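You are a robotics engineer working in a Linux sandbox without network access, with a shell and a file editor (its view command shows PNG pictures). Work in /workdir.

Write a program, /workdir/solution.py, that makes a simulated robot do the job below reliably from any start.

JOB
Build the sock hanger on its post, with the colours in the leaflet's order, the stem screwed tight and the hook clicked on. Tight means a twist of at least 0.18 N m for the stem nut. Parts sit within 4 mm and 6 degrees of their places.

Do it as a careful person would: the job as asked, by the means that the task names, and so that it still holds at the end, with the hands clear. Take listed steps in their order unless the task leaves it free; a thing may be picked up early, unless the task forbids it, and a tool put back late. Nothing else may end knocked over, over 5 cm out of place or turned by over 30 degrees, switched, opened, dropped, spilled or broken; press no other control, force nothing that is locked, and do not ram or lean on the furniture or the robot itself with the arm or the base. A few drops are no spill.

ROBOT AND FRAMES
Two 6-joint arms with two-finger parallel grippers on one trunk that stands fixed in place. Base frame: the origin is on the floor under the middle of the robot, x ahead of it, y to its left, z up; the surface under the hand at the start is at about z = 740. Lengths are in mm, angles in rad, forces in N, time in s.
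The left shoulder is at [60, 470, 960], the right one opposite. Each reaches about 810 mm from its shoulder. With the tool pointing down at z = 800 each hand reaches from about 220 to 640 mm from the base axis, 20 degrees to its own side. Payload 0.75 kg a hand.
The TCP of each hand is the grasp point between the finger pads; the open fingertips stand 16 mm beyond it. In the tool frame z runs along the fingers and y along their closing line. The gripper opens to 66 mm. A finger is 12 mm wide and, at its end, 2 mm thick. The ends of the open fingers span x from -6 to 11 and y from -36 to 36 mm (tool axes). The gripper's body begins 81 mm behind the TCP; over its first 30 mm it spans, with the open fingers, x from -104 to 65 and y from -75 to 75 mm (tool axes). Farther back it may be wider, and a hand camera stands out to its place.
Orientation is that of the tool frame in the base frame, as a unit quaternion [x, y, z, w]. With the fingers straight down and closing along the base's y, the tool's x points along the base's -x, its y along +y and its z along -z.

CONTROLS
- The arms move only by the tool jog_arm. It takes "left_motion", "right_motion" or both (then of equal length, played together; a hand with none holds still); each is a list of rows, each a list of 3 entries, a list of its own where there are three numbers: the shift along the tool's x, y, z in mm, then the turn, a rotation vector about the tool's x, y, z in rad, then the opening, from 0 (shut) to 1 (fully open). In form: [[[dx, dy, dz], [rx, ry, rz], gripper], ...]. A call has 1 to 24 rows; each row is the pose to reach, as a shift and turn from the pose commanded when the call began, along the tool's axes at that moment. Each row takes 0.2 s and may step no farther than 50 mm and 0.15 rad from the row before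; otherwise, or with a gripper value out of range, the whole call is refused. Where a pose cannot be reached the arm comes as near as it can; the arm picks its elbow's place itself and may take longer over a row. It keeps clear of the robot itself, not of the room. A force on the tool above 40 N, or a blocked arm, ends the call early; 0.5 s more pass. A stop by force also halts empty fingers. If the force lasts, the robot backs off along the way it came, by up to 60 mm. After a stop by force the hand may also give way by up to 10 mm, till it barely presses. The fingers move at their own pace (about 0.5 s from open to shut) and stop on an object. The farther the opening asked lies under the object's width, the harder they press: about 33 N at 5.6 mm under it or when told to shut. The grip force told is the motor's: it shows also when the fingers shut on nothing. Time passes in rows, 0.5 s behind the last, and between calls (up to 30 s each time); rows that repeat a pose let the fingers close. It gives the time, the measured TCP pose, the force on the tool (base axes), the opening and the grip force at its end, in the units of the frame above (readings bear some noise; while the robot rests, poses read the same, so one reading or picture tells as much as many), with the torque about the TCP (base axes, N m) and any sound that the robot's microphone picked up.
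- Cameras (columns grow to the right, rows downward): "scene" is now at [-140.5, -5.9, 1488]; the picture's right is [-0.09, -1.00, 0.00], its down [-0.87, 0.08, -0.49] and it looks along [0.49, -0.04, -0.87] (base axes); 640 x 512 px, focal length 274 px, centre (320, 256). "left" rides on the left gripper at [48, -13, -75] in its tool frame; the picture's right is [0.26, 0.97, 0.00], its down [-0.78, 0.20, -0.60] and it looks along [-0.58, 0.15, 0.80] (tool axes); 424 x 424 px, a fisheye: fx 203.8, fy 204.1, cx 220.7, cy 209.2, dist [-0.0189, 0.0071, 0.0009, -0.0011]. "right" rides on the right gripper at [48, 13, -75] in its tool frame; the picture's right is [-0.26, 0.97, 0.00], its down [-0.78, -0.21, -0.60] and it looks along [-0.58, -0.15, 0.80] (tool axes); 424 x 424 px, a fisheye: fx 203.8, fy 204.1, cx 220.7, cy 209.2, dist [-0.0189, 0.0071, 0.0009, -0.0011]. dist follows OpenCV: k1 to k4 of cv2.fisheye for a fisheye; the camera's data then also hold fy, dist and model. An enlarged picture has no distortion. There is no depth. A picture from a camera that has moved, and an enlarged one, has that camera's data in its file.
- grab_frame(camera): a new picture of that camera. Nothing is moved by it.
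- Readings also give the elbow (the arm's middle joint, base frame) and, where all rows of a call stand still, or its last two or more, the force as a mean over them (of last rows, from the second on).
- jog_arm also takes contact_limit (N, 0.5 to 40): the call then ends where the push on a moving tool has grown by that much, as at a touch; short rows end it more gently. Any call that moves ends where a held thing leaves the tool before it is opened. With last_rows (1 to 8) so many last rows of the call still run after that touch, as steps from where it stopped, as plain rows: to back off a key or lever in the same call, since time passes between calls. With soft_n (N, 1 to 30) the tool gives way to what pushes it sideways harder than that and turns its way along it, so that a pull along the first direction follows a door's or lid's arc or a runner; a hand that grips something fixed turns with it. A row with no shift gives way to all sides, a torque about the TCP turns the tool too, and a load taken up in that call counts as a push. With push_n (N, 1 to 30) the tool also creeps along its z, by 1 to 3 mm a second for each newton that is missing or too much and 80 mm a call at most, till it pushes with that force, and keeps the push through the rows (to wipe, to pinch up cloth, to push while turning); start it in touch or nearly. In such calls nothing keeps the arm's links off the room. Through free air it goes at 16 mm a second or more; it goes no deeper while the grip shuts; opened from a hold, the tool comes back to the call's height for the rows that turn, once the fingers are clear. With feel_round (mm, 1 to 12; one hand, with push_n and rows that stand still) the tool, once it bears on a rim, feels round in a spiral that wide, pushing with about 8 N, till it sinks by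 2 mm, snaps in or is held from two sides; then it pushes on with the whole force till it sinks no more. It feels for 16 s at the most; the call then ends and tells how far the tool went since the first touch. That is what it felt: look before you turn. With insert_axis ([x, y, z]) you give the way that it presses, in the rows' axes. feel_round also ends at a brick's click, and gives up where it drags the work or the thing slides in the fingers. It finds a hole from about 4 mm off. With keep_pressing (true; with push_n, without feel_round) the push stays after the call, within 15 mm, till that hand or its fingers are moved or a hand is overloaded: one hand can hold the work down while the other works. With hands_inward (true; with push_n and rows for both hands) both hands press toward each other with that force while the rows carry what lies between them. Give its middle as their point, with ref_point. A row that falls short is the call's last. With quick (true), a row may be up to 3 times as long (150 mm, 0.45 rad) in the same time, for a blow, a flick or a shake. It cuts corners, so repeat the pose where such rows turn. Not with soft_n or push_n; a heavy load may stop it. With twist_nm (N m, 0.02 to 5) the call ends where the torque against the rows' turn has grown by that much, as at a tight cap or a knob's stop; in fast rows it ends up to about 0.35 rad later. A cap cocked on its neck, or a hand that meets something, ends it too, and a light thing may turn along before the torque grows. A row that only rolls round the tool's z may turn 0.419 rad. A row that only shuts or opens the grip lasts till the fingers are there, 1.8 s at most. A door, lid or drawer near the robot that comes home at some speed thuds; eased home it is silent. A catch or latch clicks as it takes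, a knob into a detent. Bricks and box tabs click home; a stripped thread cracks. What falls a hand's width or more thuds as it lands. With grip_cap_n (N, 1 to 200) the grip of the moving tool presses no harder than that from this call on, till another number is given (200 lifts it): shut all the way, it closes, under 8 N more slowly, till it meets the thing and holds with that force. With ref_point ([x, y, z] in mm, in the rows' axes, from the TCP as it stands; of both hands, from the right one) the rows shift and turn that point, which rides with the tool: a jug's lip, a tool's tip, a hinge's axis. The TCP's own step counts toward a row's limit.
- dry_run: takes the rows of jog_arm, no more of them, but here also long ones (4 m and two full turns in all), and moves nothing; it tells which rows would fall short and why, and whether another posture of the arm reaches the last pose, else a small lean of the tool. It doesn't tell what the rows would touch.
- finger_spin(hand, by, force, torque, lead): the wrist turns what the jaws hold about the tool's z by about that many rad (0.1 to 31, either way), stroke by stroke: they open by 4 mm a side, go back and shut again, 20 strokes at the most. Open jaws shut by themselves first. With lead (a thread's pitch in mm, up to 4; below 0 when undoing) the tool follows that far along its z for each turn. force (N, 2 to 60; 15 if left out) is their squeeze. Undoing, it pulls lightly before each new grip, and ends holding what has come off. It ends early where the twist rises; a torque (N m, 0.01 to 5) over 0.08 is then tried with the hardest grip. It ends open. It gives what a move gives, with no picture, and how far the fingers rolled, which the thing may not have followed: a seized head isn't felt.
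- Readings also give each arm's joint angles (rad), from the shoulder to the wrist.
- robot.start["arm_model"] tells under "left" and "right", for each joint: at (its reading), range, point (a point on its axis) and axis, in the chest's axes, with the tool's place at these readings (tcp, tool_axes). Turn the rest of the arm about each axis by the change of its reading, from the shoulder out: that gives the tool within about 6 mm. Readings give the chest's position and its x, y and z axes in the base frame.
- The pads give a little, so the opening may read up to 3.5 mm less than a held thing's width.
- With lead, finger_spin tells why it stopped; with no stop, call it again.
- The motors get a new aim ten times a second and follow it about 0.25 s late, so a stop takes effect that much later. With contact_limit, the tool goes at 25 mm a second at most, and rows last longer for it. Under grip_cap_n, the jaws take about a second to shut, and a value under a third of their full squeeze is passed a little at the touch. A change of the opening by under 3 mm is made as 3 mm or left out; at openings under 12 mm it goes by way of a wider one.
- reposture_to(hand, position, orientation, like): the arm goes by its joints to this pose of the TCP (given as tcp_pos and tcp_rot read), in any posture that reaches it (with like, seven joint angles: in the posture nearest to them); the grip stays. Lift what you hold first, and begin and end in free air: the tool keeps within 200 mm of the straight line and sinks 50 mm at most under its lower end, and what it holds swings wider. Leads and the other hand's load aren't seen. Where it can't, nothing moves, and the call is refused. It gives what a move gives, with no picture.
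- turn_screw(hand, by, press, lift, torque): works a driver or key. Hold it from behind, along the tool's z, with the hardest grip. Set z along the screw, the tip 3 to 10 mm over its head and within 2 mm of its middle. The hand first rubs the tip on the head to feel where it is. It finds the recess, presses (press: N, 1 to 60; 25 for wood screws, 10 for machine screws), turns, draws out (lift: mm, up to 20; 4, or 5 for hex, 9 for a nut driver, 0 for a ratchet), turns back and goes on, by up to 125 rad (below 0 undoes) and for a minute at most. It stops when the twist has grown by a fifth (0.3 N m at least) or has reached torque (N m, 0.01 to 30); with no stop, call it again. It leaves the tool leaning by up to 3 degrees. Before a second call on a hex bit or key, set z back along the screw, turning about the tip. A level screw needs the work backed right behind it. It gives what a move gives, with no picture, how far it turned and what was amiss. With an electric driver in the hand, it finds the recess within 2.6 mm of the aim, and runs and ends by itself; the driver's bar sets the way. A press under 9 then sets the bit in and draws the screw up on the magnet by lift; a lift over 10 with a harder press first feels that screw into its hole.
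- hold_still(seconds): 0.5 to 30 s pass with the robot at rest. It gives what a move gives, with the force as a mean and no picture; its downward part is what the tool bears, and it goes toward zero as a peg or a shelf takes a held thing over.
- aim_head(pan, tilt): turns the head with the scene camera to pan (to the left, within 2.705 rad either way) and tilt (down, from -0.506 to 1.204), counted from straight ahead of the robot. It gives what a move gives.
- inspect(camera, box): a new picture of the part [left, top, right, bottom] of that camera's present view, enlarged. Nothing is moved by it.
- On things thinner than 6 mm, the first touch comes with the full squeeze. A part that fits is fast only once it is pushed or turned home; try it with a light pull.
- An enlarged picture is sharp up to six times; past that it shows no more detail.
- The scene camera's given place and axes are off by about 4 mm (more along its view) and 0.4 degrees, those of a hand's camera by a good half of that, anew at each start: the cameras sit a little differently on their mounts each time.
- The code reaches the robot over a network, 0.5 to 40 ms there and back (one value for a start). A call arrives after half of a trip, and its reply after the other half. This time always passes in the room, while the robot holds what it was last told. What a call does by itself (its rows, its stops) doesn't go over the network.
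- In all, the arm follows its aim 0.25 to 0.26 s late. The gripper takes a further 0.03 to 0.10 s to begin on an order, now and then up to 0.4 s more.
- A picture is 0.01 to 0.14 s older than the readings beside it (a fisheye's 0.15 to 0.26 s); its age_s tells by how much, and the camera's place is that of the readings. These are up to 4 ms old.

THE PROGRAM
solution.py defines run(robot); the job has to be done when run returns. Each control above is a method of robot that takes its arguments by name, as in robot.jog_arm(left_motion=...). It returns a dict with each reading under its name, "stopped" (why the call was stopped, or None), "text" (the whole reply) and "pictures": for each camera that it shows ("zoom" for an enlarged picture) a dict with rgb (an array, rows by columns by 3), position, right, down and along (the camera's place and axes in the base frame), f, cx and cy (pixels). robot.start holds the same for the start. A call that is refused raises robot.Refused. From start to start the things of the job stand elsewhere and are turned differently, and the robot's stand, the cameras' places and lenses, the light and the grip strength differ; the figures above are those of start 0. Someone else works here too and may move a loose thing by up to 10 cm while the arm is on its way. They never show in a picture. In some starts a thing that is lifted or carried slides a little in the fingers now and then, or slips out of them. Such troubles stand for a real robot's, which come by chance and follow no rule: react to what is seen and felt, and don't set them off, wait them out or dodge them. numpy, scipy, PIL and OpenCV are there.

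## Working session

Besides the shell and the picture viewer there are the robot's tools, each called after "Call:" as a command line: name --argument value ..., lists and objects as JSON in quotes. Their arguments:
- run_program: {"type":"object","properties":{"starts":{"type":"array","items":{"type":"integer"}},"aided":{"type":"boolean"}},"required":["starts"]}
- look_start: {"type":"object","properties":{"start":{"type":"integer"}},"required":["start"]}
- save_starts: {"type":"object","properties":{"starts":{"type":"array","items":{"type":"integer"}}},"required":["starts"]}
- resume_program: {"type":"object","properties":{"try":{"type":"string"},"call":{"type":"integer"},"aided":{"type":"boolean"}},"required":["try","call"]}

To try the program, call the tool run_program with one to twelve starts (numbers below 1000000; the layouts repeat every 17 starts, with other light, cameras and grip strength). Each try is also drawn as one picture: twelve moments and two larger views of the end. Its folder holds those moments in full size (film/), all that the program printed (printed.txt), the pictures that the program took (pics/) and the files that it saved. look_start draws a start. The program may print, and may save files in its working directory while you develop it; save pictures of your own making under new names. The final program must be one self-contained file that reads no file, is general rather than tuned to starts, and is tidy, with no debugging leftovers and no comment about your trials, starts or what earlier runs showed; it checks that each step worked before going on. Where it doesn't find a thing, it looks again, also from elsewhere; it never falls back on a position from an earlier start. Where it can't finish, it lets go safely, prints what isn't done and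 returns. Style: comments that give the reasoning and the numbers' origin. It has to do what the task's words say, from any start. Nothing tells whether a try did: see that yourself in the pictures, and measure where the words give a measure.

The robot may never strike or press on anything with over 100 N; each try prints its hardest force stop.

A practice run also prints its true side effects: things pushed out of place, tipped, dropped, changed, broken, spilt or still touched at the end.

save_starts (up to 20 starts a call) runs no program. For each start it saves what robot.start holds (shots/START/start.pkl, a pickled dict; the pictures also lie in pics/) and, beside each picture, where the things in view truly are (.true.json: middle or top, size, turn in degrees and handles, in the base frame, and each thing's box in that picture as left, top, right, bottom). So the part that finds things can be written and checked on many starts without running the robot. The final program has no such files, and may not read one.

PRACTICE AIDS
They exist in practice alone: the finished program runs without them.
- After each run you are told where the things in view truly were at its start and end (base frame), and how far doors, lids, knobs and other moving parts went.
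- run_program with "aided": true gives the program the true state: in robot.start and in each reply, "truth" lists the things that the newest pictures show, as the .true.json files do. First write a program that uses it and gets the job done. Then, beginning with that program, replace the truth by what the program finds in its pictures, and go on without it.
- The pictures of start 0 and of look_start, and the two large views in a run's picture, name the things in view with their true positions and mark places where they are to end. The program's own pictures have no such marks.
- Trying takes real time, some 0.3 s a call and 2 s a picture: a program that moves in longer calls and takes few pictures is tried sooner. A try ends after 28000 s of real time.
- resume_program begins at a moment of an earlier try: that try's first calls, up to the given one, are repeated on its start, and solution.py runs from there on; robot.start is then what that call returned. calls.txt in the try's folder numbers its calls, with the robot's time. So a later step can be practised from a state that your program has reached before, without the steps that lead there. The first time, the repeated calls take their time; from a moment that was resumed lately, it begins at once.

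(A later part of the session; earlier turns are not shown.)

```bash
cd /workdir && ls -la . src dev runs && wc -l src/*.py dev/*.py && cat src/a_geometry.py src/b_vision.py
```

```text
.:
total 108
drwxr-xr-x  8 agent agent  4096 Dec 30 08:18 .
drwxr-xr-x 22 root  root   4096 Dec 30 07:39 ..
drwxr-xr-x  2 agent agent  4096 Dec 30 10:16 dev
drwxr-xr-x  2 agent agent  4096 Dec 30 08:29 pics
drwxr-xr-x 29 agent agent  4096 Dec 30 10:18 runs
drwxr-xr-x 19 agent agent  4096 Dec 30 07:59 shots
-rw-r--r--  1 agent agent 66568 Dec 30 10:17 solution.py
drwxr-xr-x  2 agent agent  4096 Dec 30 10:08 src
drwxr-xr-x  3 agent agent  4096 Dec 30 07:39 start0
-rw-r--r--  1 agent agent   744 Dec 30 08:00 view_all.py

dev:
total 152
drwxr-xr-x 2 agent agent 4096 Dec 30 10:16 .
drwxr-xr-x 8 agent agent 4096 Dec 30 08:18 ..
-rw-r--r-- 1 agent agent  496 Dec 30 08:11 a1.py
-rw-r--r-- 1 agent agent 1218 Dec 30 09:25 a10.py
-rw-r--r-- 1 agent agent 1552 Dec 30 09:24 a11.py
-rw-r--r-- 1 agent agent  947 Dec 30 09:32 a12.py
-rw-r--r-- 1 agent agent  706 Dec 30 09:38 a13.py
-rw-r--r-- 1 agent agent 1699 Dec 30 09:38 a14.py
-rw-r--r-- 1 agent agent  948 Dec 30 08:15 a2.py
-rw-r--r-- 1 agent agent 1574 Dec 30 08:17 a3.py
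-rw-r--r-- 1 agent agent  853 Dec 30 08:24 a4.py
-rw-r--r-- 1 agent agent  960 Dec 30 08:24 a5.py
-rw-r--r-- 1 agent agent  292 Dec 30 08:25 a6.py
-rw-r--r-- 1 agent agent 1329 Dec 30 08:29 a7.py
-rw-r--r-- 1 agent agent  546 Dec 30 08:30 a8.py
-rw-r--r-- 1 agent agent  526 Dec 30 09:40 a9.py
-rw-r--r-- 1 agent agent 4174 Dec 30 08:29 base.py
-rw-r--r-- 1 agent agent  264 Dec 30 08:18 build.py
-rw-r--r-- 1 agent agent 2009 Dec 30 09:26 calib.py
-rw-r--r-- 1 agent agent 2371 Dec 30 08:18 e1.py
-rw-r--r-- 1 agent agent 2168 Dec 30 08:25 e2.py
-rw-r--r-- 1 agent agent 1018 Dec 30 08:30 e3.py
-rw-r--r-- 1 agent agent 1257 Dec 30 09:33 e4.py
-rw-r--r-- 1 agent agent 3350 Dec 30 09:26 e5.py
-rw-r--r-- 1 agent agent  323 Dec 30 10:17 e6.py
-rw-r--r-- 1 agent agent 1489 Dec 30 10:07 fake.py
-rw-r--r-- 1 agent agent 3562 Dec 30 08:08 lib0.py
-rw-r--r-- 1 agent agent  601 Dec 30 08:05 mont.py
-rw-r--r-- 1 agent agent  326 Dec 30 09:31 see.py
-rw-r--r-- 1 agent agent  476 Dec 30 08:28 show.py
-rw-r--r-- 1 agent agent  452 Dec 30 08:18 spy.py
-rw-r--r-- 1 agent agent 1138 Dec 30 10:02 t1.py
-rw-r--r-- 1 agent agent 1133 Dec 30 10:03 t2.py
-rw-r--r-- 1 agent agent  759 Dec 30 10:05 t3.py
-rw-r--r-- 1 agent agent 1283 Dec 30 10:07 t4.py
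-rw-r--r-- 1 agent agent 1210 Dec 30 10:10 t5.py
-rw-r--r-- 1 agent agent 1019 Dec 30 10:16 t6.py

runs:
total 116
drwxr-xr-x 29 agent agent 4096 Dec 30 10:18 .
drwxr-xr-x  8 agent agent 4096 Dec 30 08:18 ..
drwxr-xr-x  4 agent agent 4096 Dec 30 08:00 002_start0
drwxr-xr-x  4 agent agent 4096 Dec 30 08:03 003_start0
drwxr-xr-x  4 agent agent 4096 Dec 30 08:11 004_start0
drwxr-xr-x  4 agent agent 4096 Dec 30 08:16 005_start0
drwxr-xr-x  4 agent agent 4096 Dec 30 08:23 006_start0
drwxr-xr-x  4 agent agent 4096 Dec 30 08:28 007_start0
drwxr-xr-x  4 agent agent 4096 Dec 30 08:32 008_start0
drwxr-xr-x  4 agent agent 4096 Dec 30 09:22 009_start0
drwxr-xr-x  4 agent agent 4096 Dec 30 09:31 010_start0
drwxr-xr-x  4 agent agent 4096 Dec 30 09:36 011_start0
drwxr-xr-x  4 agent agent 4096 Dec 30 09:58 012_start1
drwxr-xr-x  4 agent agent 4096 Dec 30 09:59 012_start2
drwxr-xr-x  4 agent agent 4096 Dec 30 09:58 012_start3
drwxr-xr-x  4 agent agent 4096 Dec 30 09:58 012_start4
drwxr-xr-x  4 agent agent 4096 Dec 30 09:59 012_start5
drwxr-xr-x  4 agent agent 4096 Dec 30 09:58 012_start6
drwxr-xr-x  4 agent agent 4096 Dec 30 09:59 012_start7
drwxr-xr-x  4 agent agent 4096 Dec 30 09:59 012_start8
drwxr-xr-x  4 agent agent 4096 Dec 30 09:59 012_start9
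drwxr-xr-x  4 agent agent 4096 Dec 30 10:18 013_start0
drwxr-xr-x  4 agent agent 4096 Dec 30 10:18 013_start10
drwxr-xr-x  4 agent agent 4096 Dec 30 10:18 013_start11
drwxr-xr-x  4 agent agent 4096 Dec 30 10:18 013_start12
drwxr-xr-x  4 agent agent 4096 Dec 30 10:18 013_start13
drwxr-xr-x  4 agent agent 4096 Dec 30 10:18 013_start14
drwxr-xr-x  4 agent agent 4096 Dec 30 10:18 013_start15
drwxr-xr-x  4 agent agent 4096 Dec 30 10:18 013_start16

src:
total 88
drwxr-xr-x 2 agent agent  4096 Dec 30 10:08 .
drwxr-xr-x 8 agent agent  4096 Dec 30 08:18 ..
-rw-r--r-- 1 agent agent  2273 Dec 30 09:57 a_geometry.py
-rw-r--r-- 1 agent agent 23643 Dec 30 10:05 b_vision.py
-rw-r--r-- 1 agent agent 12846 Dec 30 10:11 c_arm.py
-rw-r--r-- 1 agent agent  5763 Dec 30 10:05 d_parts.py
-rw-r--r-- 1 agent agent  6326 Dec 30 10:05 e_world.py
-rw-r--r-- 1 agent agent  5806 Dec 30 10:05 f_survey.py
-rw-r--r-- 1 agent agent  9136 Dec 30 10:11 g_grasps.py
   105 src/a_geometry.py
   438 src/b_vision.py
   268 src/c_arm.py
   118 src/d_parts.py
   134 src/e_world.py
   114 src/f_survey.py
   172 src/g_grasps.py
    11 dev/a1.py
    31 dev/a10.py
    31 dev/a11.py
    17 dev/a12.py
    14 dev/a13.py
    33 dev/a14.py
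    22 dev/a2.py
    28 dev/a3.py
    20 dev/a4.py
    14 dev/a5.py
     5 dev/a6.py
    26 dev/a7.py
    11 dev/a8.py
    10 dev/a9.py
    70 dev/base.py
     4 dev/build.py
    35 dev/calib.py
    37 dev/e1.py
    40 dev/e2.py
    18 dev/e3.py
    22 dev/e4.py
    55 dev/e5.py
     8 dev/e6.py
    23 dev/fake.py
    68 dev/lib0.py
    12 dev/mont.py
     7 dev/see.py
     7 dev/show.py
    13 dev/spy.py
    18 dev/t1.py
    15 dev/t2.py
    16 dev/t3.py
    20 dev/t4.py
    21 dev/t5.py
    17 dev/t6.py
  2148 total
import functools
import itertools

import cv2
import numpy as np
from scipy.optimize import least_squares
from scipy.spatial import ConvexHull
from scipy.spatial.transform import Rotation

DEG = np.pi / 180
EX, EY, EZ = np.eye(3)


class Trouble(Exception):
    """A step did not work."""


# ---------------------------------------------------------------------------
# Poses: 4 x 4 matrices (or stacks of them), mm and rad
# ---------------------------------------------------------------------------

def unit(v):
    v = np.asarray(v, float)
    return v / np.maximum(np.linalg.norm(v, axis=-1, keepdims=True), 1e-12)


def norm(v):
    return float(np.linalg.norm(v))


def wrap(angle):
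    return (angle + np.pi) % (2 * np.pi) - np.pi


def heading(v):
    return np.arctan2(v[..., 1], v[..., 0])


def polar(r, angle, z=0.0):
    return np.array([r * np.cos(angle), r * np.sin(angle), z])


def shift(x=0.0, y=0.0, z=0.0):
    T = np.eye(4)
    T[:3, 3] = x, y, z
    return T


def rot(axis, angle):
    T = np.zeros(np.shape(angle) + (4, 4)) + np.eye(4)
    i, j = (axis + 1) % 3, (axis + 2) % 3
    T[..., i, i] = T[..., j, j] = np.cos(angle)
    T[..., j, i] = np.sin(angle)
    T[..., i, j] = -T[..., j, i]
    return T


def rot_x(angle):
    return rot(0, angle)


def rot_y(angle):
    return rot(1, angle)


def rot_z(angle):
    return rot(2, angle)


def pose(R, p):
    T = np.eye(4)
    T[:3, :3], T[:3, 3] = R, p
    return T


def inv(T):
    return np.linalg.inv(T)


def apply(T, P):
    move = T[:3, 3] if T.ndim == 2 else T[..., None, :3, 3]
    return np.asarray(P, float) @ np.swapaxes(T[..., :3, :3], -1, -2) + move


def rotvec(T):
    return Rotation.from_matrix(T[:3, :3]).as_rotvec()


def rotmat(v):
    return cv2.Rodrigues(np.array(v, float))[0]


def nudged(T, d, centre=None):
    """T shifted by d[:3] and turned by d[3:] about a centre (its own origin), in the outer axes."""
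    R, centre = rotmat(d[3:]), T[:3, 3] if centre is None else centre
    return pose(R @ T[:3, :3], centre + R @ (T[:3, 3] - centre) + d[:3])


def gap(A, B):
    """The nudge that takes pose A to pose B."""
    return np.r_[B[:3, 3] - A[:3, 3], rotvec(B @ inv(A))]


def angle_between(a, b):
    return float(np.arccos(np.clip(unit(a) @ unit(b), -1, 1)))


# ---------------------------------------------------------------------------
# Shapes: convex solids (for hiding and clearance) with the edges that a camera sees
# ---------------------------------------------------------------------------

CREASE, OUTLINE, HOLE = 0, 1, 2


class Shape:
    def __init__(self, colour, spacing=1.5, halo=1.0):
        self.colour, self.spacing = colour, spacing
        self.halo = halo                      # margin by which it hides what lies behind it
        self.solids = []                      # planes (normal, offset): inside is n.x <= offset
        self.sharp = np.zeros((0, 9))         # point, tangent, way into a hole (zero if none)
        self.round = np.zeros((0, 7))         # axis point, axis, radius: outline depends on the view
        self.eased = np.zeros((0, 13))        # rounded edge: as round, with the two faces' normals
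        self.corners = np.zeros((0, 3))
        self.hulls = []
        self.painted = None                   # how many of the solids have the colour, if not all

    def _along(self, a, b):
        n = max(2, int(norm(b - a) / self.spacing))
        return a + np.outer(np.linspace(0, 1, n + 2)[1:-1], b - a), np.tile(unit(b - a), (n, 1))

    def line(self, a, b, into=(0, 0, 0)):
        P, T = self._along(np.asarray(a, float), np.asarray(b, float))
        self.sharp = np.vstack([self.sharp, np.c_[P, T, np.tile(into, (len(P), 1))]])
        return self

    def ring(self, r, z, frame=np.eye(4), hole=False):
        a = np.linspace(0, 2 * np.pi, max(12, int(2 * np.pi * r / self.spacing)), endpoint=False)
        out = np.c_[np.cos(a), np.sin(a), 0 * a]
        R = frame[:3, :3].T
        rows = np.c_[apply(frame, r * out + z * EZ), np.cross(EZ, out) @ R, -out @ R * hole]
        self.sharp = np.vstack([self.sharp, rows])
        return self

    def solid(self, points):
        hull = ConvexHull(np.asarray(points, float))
        self.hulls.append(hull)
        self.solids.append(np.unique(hull.equations.round(5), axis=0) * [1, 1, 1, -1])
        self.corners = np.vstack([self.corners, hull.points])
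        return self

    def prism(self, outline, z0, z1, frame=np.eye(4), edges="bts"):
        """A convex prism; edges names those to be seen: bottom, top, sides."""
        low, high = (apply(frame, np.c_[outline, np.full(len(outline), z)]) for z in (z0, z1))
        for i in range(len(low)):
            for key, a, b in (("b", low[i - 1], low[i]), ("t", high[i - 1], high[i]),
                              ("s", low[i], high[i])):
                if key in edges:
                    self.line(a, b)
        return self.solid(np.vstack([low, high]))

    def box(self, x, y, z, frame=np.eye(4), edges="bts"):
        outline = [(x[0], y[0]), (x[1], y[0]), (x[1], y[1]), (x[0], y[1])]
        return self.prism(outline, z[0], z[1], frame, edges)

    def rounded_box(self, x, y, z, r, open_end=None):
        """A box with edges rounded by r; the face (axis, 0 or 1) named open_end has no edges."""
        ends = np.array([x, y, z], float) + [r, -r]
        points = []
        for index in itertools.product((0, 1), repeat=3):
            corner, normals = ends[(0, 1, 2), index], np.diag(2.0 * np.array(index) - 1)
            points += list(corner + r * normals)
            for k in range(3):
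                faces = [(j, index[j]) for j in range(3) if j != k]
                if index[k] == 0 and open_end not in faces:
                    P, T = self._along(corner, corner + np.eye(3)[k] * (ends[k, 1] - ends[k, 0]))
                    rest = np.r_[r, normals[faces[0][0]], normals[faces[1][0]]]
                    self.eased = np.vstack([self.eased, np.c_[P, T, np.tile(rest, (len(P), 1))]])
        return self.solid(points)

    def rod(self, a, b, r):
        P, T = self._along(np.asarray(a, float), np.asarray(b, float))
        self.round = np.vstack([self.round, np.c_[P, T, np.full(len(P), r)]])
        return self

    def cylinder(self, r, z0, z1, frame=np.eye(4), edges="bts"):
        self.prism(polygon(20, r), z0, z1, frame, "")
        for key, z in (("b", z0), ("t", z1)):
            if key in edges:
                self.ring(r, z, frame)
        if "s" in edges:
            self.rod(apply(frame, z0 * EZ), apply(frame, z1 * EZ), r)
        return self

    def skin(self):
        """Points on the surface, 3 mm apart near the origin and sparser farther out."""
        cloud = [self.corners]
        for hull in self.hulls:
            for a, b, c in hull.points[hull.simplices]:
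                n = min(24, int(max(norm(b - a), norm(c - a), norm(c - b)) / 3) + 1)
                i, j = np.triu_indices(n + 1)
                cloud.append(a + np.outer(j / n, b - a) + np.outer(i / n, c - b))
        cloud = np.vstack(cloud)
        cell = 3 * 2 ** np.floor(np.log2(1 + np.linalg.norm(cloud, axis=1, keepdims=True) / 25))
        first = np.unique(np.c_[np.floor(cloud / cell), cell], axis=0, return_index=True)[1]
        return np.vstack([cloud[first], self.corners[::max(1, len(self.corners) // 100)]])

    def distance(self, P, most):
        """How far the points lie outside the shape at least; most for those far from it."""
        far = np.full(len(P), float(most))
        for hull, planes in zip(self.hulls, self.solids):
            near = np.nonzero(((P > hull.min_bound - most) & (P < hull.max_bound + most)).all(1))[0]
            if len(near):
                boxed = np.linalg.norm(P[near] - np.clip(P[near], hull.min_bound, hull.max_bound), axis=1)
                outside = (P[near] @ planes[:, :3].T - planes[:, 3]).max(1)
                far[near] = np.minimum(far[near], np.where(boxed > 0, np.maximum(outside, boxed), outside))
        return far

    def blocks(self, eye, P, grow=0.0, beyond=False):
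        """Which sight lines from eye to the points (or on past them) meet the shape."""
        hit = np.zeros(len(P), bool)
        for planes in self.solids:
            room = planes[:, 3] + grow - planes[:, :3] @ eye
            rate = (P - eye) @ planes[:, :3].T
            t = room / np.where(np.abs(rate) < 1e-9, 1e-9, rate)
            enter = np.where(rate <= -1e-9, t, 0).max(1)
            leave = np.where(rate > -1e-9, t, np.inf).min(1)
            hit |= enter < (leave if beyond else np.minimum(leave, 1))
        return hit

    def edges(self, eye):
        """Edge points seen from eye: place, way across the edge (outward), and kind."""
        C, A, r = self.round[:, :3], self.round[:, 3:6], self.round[:, 6:]
        to_eye = eye - C - A * ((eye - C) * A).sum(1, keepdims=True)
        k = np.minimum(r / np.maximum(np.linalg.norm(to_eye, axis=1, keepdims=True), 1e-6), 0.9)
        near, side = C + r * k * unit(to_eye), r * np.sqrt(1 - k * k) * np.cross(A, unit(to_eye))
        # A glossy face seen at under 11 degrees mirrors the room: the colour ends where it begins.
        facing = (self.eased[:, 7:].reshape(-1, 2, 3) * unit(eye - self.eased[:, None, :3])).sum(2)
        E, facing = self.eased[facing.max(1) > 0.2], facing[facing.max(1) > 0.2][..., None]
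        faces = E[:, 7:].reshape(-1, 2, 3)
        share = np.where(facing.prod(1, keepdims=True) < 0, np.abs(facing[:, ::-1]), 1)
        P = np.vstack([self.sharp[:, :3], near + side, near - side,
                       E[:, :3] + E[:, 6:7] * unit((faces * share).sum(1))])
        tangent = np.vstack([self.sharp[:, 3:6], A, A, E[:, 3:6]])
< truncated lines 386-409 >
....17), (-0.52, 0.42), (-1.0, 0.65)],
          "teal": [(-0.28, -0.06), (-1.6, 0.0)],
          "green": [(-0.15, -0.3), (-0.55, -0.58), (-0.9, -0.9)],
          "yellow": [(0.02, -0.52), (0.1, -0.85), (0.24, -1.2), (0.2, -2.0)],
          "pink": [(0.22, 0.06), (0.5, 0.22), (0.85, 0.15)],
          "white": [(-0.02, 0.02), (0.09, -0.14)],
          "wood": [(0.06, -0.28), (0.25, -0.38), (0.48, -0.66)],
          "brick": [(0.36, -0.24), (0.7, -0.35)]}
CHROMA_STEP, CHROMA_ZERO = 0.02, 100


def chroma_tables():
    """For each colour, its share of every chroma: the nearer its line, the larger."""
    grid = (np.stack(np.meshgrid(*[np.arange(160)] * 2), -1) - CHROMA_ZERO) * CHROMA_STEP
    pull = {}
    for name, line in CHROMA.items():
        line, far = np.array(line), []
        for a, b in zip(line, line[1:]):
            t = np.clip((grid - a) @ (b - a) / ((b - a) @ (b - a)), 0, 1)
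            far.append(((grid - a - t[..., None] * (b - a)) ** 2).sum(2))
        pull[name] = 1 / (np.min(far, 0) + 0.04 ** 2) ** 2
    return {name: (p / sum(pull.values())).astype(np.float32) for name, p in pull.items()}


CHROMA_TABLES = chroma_tables()


class View:
    """A distortion-free picture; camera is its pose (right, down, along) in the frame in use."""

    def __init__(self, picture):
        self.rgb = np.asarray(picture["rgb"], np.float32)
        self.f = float(picture["f"])
        self.centre = np.array([picture["cx"], picture["cy"]], float) - 0.5
        axes = np.array([picture[k] for k in ("right", "down", "along")], float).T
        self.camera = pose(Rotation.from_matrix(axes).as_matrix(), picture["position"])
        self.size = np.array(self.rgb.shape[1::-1])
        self.smooth = cv2.GaussianBlur(self.rgb, (0, 0), 0.9)
        self._likeness = {}

    def project(self, P):
        Q = apply(inv(self.camera), P)
        return self.f * Q[..., :2] / np.maximum(Q[..., 2:], 1e-3) + self.centre

    def on_level(self, uv, z):
        """Where the pixels' sight lines meet the level z."""
        flat = (np.asarray(uv, float) - self.centre) / self.f
        way = np.concatenate([flat, np.ones_like(flat[..., :1])], -1) @ self.camera[:3, :3].T
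        return self.camera[:3, 3] + way * (z - self.camera[2, 3]) / way[..., 2:]

    def inside(self, uv, margin=3):
        return ((uv >= margin) & (uv < self.size - 1 - margin)).all(-1)

    def covered(self, things):
        """Per pixel, 1 where one of these (shape, pose) shows."""
        mask = np.zeros(self.rgb.shape[:2], np.float32)
        for shape, T in things:
            for hull in shape.hulls:
                P = apply(T, hull.points)
                if apply(inv(self.camera), P)[:, 2].min() > 10:
                    cv2.fillConvexPoly(mask, cv2.convexHull(self.project(P).round().astype(np.int32)), 1)
        return mask

    def likeness(self, colour):
        """Per pixel, 0 to 1: how much it looks like that colour."""
        if colour not in self._likeness:
            L = np.log(self.smooth + 6)
            table = CHROMA_TABLES["wood" if colour == "red wood" else colour]
            like = sample(table, (L[..., ::2] - L[..., 1:2]) / CHROMA_STEP + CHROMA_ZERO)
            if colour == "white":                         # the black robot has no chroma either
                like /= 1 + (75 / (self.smooth.max(2) + 1)) ** 8
            if colour == "red wood" and like.max() > 0.5:  # its ln R/B is 0.23 above the table's
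                red = L[..., 0] - L[..., 2]
                like *= np.clip((red - np.median(red[like > 0.5]) - 0.06) / 0.12, 0, 1)
            self._likeness[colour] = like.astype(np.float32)
        return self._likeness[colour]


def sample(image, uv):
    uv = uv.astype(np.float32)
    return cv2.remap(image, uv[..., 0], uv[..., 1], cv2.INTER_LINEAR, borderMode=cv2.BORDER_REPLICATE)


# ---------------------------------------------------------------------------
# Fitting a shape's edges to pictures
# ---------------------------------------------------------------------------

class Trace:
    """The shape's visible edge points in one view, and the picture's edges across each of them."""

    def __init__(self, shape, T, view, hiders):
        eye = view.camera[:3, 3]
        P, across, kind = shape.edges(apply(inv(T), eye))
        W = apply(T, P)
        keep = view.inside(view.project(W)) & (apply(inv(view.camera), W)[:, 2] > 15)
        for other, at in hiders:
            keep &= ~other.blocks(apply(inv(at), eye), apply(inv(at), W), other.halo)
        self.view, self.colour = view, shape.colour
        self.P, self.kind, W, across = P[keep], kind[keep], W[keep], across[keep] @ T[:3, :3].T
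        self.uv = view.project(W)
        along = unit(view.project(W + 0.1 * unit(np.cross(across, W - eye))) - self.uv)
        self.normal = along[:, ::-1] * [1, -1]
        self.normal *= np.sign(((view.project(W + 0.1 * across) - self.uv) * self.normal).sum(1))[:, None]
        self.along = along

    def search(self, reach):
        """Find the colour steps within reach pixels, each with a weight for how well it suits."""
        s = np.arange(-reach - 4, reach + 5)
        line = self.uv[:, None] + s[:, None] * self.normal[:, None]
        rgb = sum(sample(self.view.smooth, line + k * self.along[:, None]) for k in (-2, 0, 2)) / 3
        step = (rgb[:, 2:] - rgb[:, :-2]) / 2
        strength = np.linalg.norm(step, axis=2)
        before, at, after = strength[:, 2:-4], strength[:, 3:-3], strength[:, 4:-2]
        peak = (at >= before) & (at > after)
        self.offset = s[4:-4] + 0.5 * (before - after) / np.minimum(before - 2 * at + after, -1e-6) * peak
        contrast = at / (np.linalg.norm(rgb[:, 4:-4], axis=2) + 30)
        like = sample(self.view.likeness(self.colour), line)
        inner, outer = like[:, 1:-7], like[:, 7:-1]
        kind = self.kind[:, None]
        suits = np.where(kind == OUTLINE, inner * (1 - 0.8 * outer),
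                         np.where(kind == HOLE, outer * (step[:, 3:-3].sum(2) > 0), 0.6 * inner * outer))
        full = np.where(kind == CREASE, 0.012, 0.025)     # contrast per pixel of a clear edge
        self.weight = peak * suits * contrast ** 2 / (contrast ** 2 + full ** 2)

    def residuals(self, T, sigma, centre):
        """Per point: how far its edge lies off, how sure that is, and the effect of a nudge of T."""
        camera = self.view.camera
        W = apply(T, self.P)
        Q = apply(inv(camera), W)
        moved = ((self.view.project(W) - self.uv) * self.normal).sum(1)
        off = self.offset - moved[:, None]
        w = self.weight * np.exp(-0.5 * (off / sigma) ** 2)
        total = w.sum(1)
        slope = np.c_[self.normal, -(self.normal * Q[:, :2]).sum(1) / Q[:, 2]] * self.view.f / Q[:, 2:]
        slope = slope @ camera[:3, :3].T
        return ((w * off).sum(1) / (total + 1e-9), total / (total + 0.2),
                np.c_[slope, np.cross(W - centre, slope)])

    def best_shifts(self, reach, count):
        """The picture shifts, up to reach pixels, that lay the most edge points on fitting edges."""
        k = 3                                             # a third of the size is fine enough here
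        small = lambda image: cv2.resize(image, None, fx=1 / k, fy=1 / k, interpolation=cv2.INTER_AREA)
        like = small(self.view.likeness(self.colour))
        light = np.log(small(self.view.smooth).mean(2) + 10)
        n = int(reach / k) + 1
        slopes = [[np.pad(g, n + 1) for g in np.gradient(cv2.GaussianBlur(image, (0, 0), 1.0))[::-1]]
                  for image in (like, light)]
        like = np.pad(cv2.dilate(like, np.ones((3, 3))), n + 1)
        score = np.zeros((2 * n + 1, 2 * n + 1))
        for (u, v), (nu, nv), kind in zip(((self.uv - 1) / k).round().astype(int) + 1, self.normal, self.kind):
            part = np.s_[v:v + 2 * n + 1, u:u + 2 * n + 1]
            gu, gv = slopes[int(kind != OUTLINE)]
            rise = gu[part] * nu + gv[part] * nv
            if kind == OUTLINE:
                score += np.clip(-rise / 0.15, -0.3, 1)
            elif kind == HOLE:
                score += np.clip(rise / 0.10, -0.3, 1) * like[part]
            else:
                score += 0.2 * np.clip(np.abs(rise) / 0.03, 0, 1) * like[part]
        v, u = np.nonzero(score == cv2.dilate(score, np.ones((5, 5))))
        order = np.argsort(-score[v, u])[:count]
        return [k * np.array([u[i] - n, v[i] - n], float) for i in order]


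def spread(mm, deg, T=np.eye(4), centre=None):
    """The covariance of a nudge about a centre, from standard deviations along and about T's axes."""
    B = np.kron(np.eye(2), T[:3, :3])
    if centre is not None:
        B[:3, 3:] = np.cross(B[3:, 3:].T, centre - T[:3, 3]).T
    return B @ np.diag(np.r_[np.broadcast_to(mm, 3), np.broadcast_to(deg, 3) * DEG] ** 2.0) @ B.T


def adjust(bodies, hiders, views, covs, centre, start=None, sigmas=(8, 4, 2, 1.2)):
    """Find the nudges about a centre that lay the bodies' edges on the pictures' edges.

    There is one unknown nudge for each covariance in covs. Bodies and hiders are (shape, pose,
    mix) and views (view, mix), where mix tells which of the nudges move that thing. The window
    in which edges count narrows from round to round. Returns the nudges, their information
    matrix and, by body and view, the share of the edge points that fit and their number.
    """
    n = len(covs)
    prior = np.zeros((6 * n, 6 * n))
    for k, cov in enumerate(covs):
        prior[6 * k:6 * k + 6, 6 * k:6 * k + 6] = np.linalg.inv(cov)
    x = np.zeros((n, 6)) if start is None else np.array(start, float)
    for sigma in sigmas:
        traces = []
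        for v, (view, riding) in enumerate(views):
            things = [(shape, nudged(T, np.subtract(mix, riding) @ x, centre)) for shape, T, mix in bodies + hiders]
            for b, (shape, T, mix) in enumerate(bodies):
                trace = Trace(*things[b], view, things[:b] + things[b + 1:])
                if len(trace.P) > 5:
                    trace.search(int(3 * sigma) + 2)
                    traces.append((b, v, trace, T, np.subtract(mix, riding)))
        shares, counts = np.zeros((2, len(bodies), len(views)))
        for _ in range(5):
            H, g = prior.copy(), -prior @ x.ravel()
            for b, v, trace, T, mix in traces:
                off, sure, J = trace.residuals(nudged(T, mix @ x, centre), sigma, centre)
                J = np.kron(mix[None], J)
                # Errors along an edge go together: a view counts as some 40 independent points.
                w = sure * min(1.0, 40 / len(off)) / (0.5 * sigma) ** 2
                H += J.T @ (J * w[:, None])
                g += J.T @ (w * off)
                counts[b, v] = (trace.kind != CREASE).sum()
                shares[b, v] = sure[trace.kind != CREASE].sum() / (counts[b, v] + 5)
            x = x + np.linalg.solve(H, g).reshape(n, 6)
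    return x, H, shares, counts


class Fit:
    """A fitted pose, the share of its edge points that lie on picture edges, and their number."""

    def __init__(self, T, score, points):
        self.T, self.score, self.points = T, score, points


def refine(shape, guess, cov, views, hiders=(), start=np.zeros(6), sigmas=(8, 4, 2, 1.2)):
    """Fit one shape to pictures whose cameras are taken as known; cov is how unsure the guess is."""
    x, _, shares, counts = adjust([(shape, guess, [1])], [(s, T, [0]) for s, T in hiders],
                                  [(view, [0]) for view in views], [cov], guess[:3, 3], [start], sigmas)
    return Fit(nudged(guess, x[0]), float((shares * counts).sum() / max(counts.sum(), 1)), int(counts.sum()))


def locate(shape, guess, cov, views, hiders=(), reach=0.0, tries=3):
    """Like refine, but first looks up to reach mm round the guess in the first view."""
    view, starts = views[0], [np.zeros(6)]
    trace = Trace(shape, guess, view, hiders)
    if reach and len(trace.P) > 5:
        per_px = apply(inv(view.camera) @ guess, trace.P.mean(0))[2] / view.f
        # Each shift in the picture is made by the likeliest nudge that gives it.
        across = np.c_[view.camera[:3, :2].T, np.zeros((2, 3))]
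        gain = cov @ across.T @ np.linalg.inv(across @ cov @ across.T)
        starts = [gain @ s * per_px for s in trace.best_shifts(reach / per_px, tries)]
    return max((refine(shape, guess, cov, views, hiders, start) for start in starts),
               key=lambda fit: fit.score * min(1.0, fit.points / max(1, 0.5 * len(trace.P))) ** 0.5)


def search(shape, rests, views, hiders, area, count=3):
    """Fits of a shape that lies somewhere in an area (x and y ranges), the best first.

    rests are the ways it can lie: (pose, turns about the vertical). For each, the pictures are
    laid flat at its height and matched with its outline from above, at 2 mm a pixel.
    """
    grid = np.stack(np.meshgrid(*[np.arange(*ends, 2.0) for ends in area]), -1)
    likes = [view.likeness(shape.colour) * (1 - view.covered(hiders)) for view in views]
    hulls, fits = shape.hulls[:shape.painted], []
    for rest, turns in rests:
        body = apply(rest, np.vstack([hull.points for hull in hulls]))
        middle = (body.min(0) + body.max(0)) / 2
        points = np.dstack([grid, np.full(grid.shape[:2], middle[2])])
        plan = np.max([sample(like, view.project(points)) * view.inside(view.project(points))
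                       for view, like in zip(views, likes)], 0)
        n = int(np.linalg.norm((body - middle)[:, :2], axis=1).max() / 2) + 8
        poses, matches = [rot_z(turn) @ shift(*-middle[:2]) @ rest for turn in turns], []
        for T in poses:
            inner = np.zeros((2 * n + 1, 2 * n + 1), np.uint8)
            for hull in hulls:
                corners = (apply(T, hull.points)[:, :2] / 2 + n).round().astype(np.int32)
                cv2.fillConvexPoly(inner, cv2.convexHull(corners), 1)
            band = cv2.dilate(inner, np.ones((13, 13))) - cv2.dilate(inner, np.ones((5, 5)))
            matches.append(cv2.filter2D(plan, -1, inner / inner.sum() - 0.8 * band / band.sum(),
                                        borderType=cv2.BORDER_CONSTANT))
        matches = np.array(matches)
        for _ in range(count):
            k, v, u = np.unravel_index(matches.argmax(), matches.shape)
            if matches[k, v, u] < 0.25:
                break
            # Near this place, only the same thing turned well away is worth another try.
            alike = np.abs(wrap(np.array(turns) - turns[k])) < 50 * DEG
            matches[alike, max(v - n // 2, 0):v + n // 2, max(u - n // 2, 0):u + n // 2] = 0
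            guess = shift(*grid[v, u]) @ poses[k]
            view = min(views, key=lambda w: np.abs(w.project(points[v, u]) / w.size - 0.5).max())
            cov = spread([8, 8, 1.5], [1.5, 1.5, 8], shift(*points[v, u]), guess[:3, 3])
            fits.append(refine(shape, guess, cov, [view], hiders, sigmas=(6, 3, 2, 1.2)))
    return sorted(fits, key=lambda fit: -fit.score)
```

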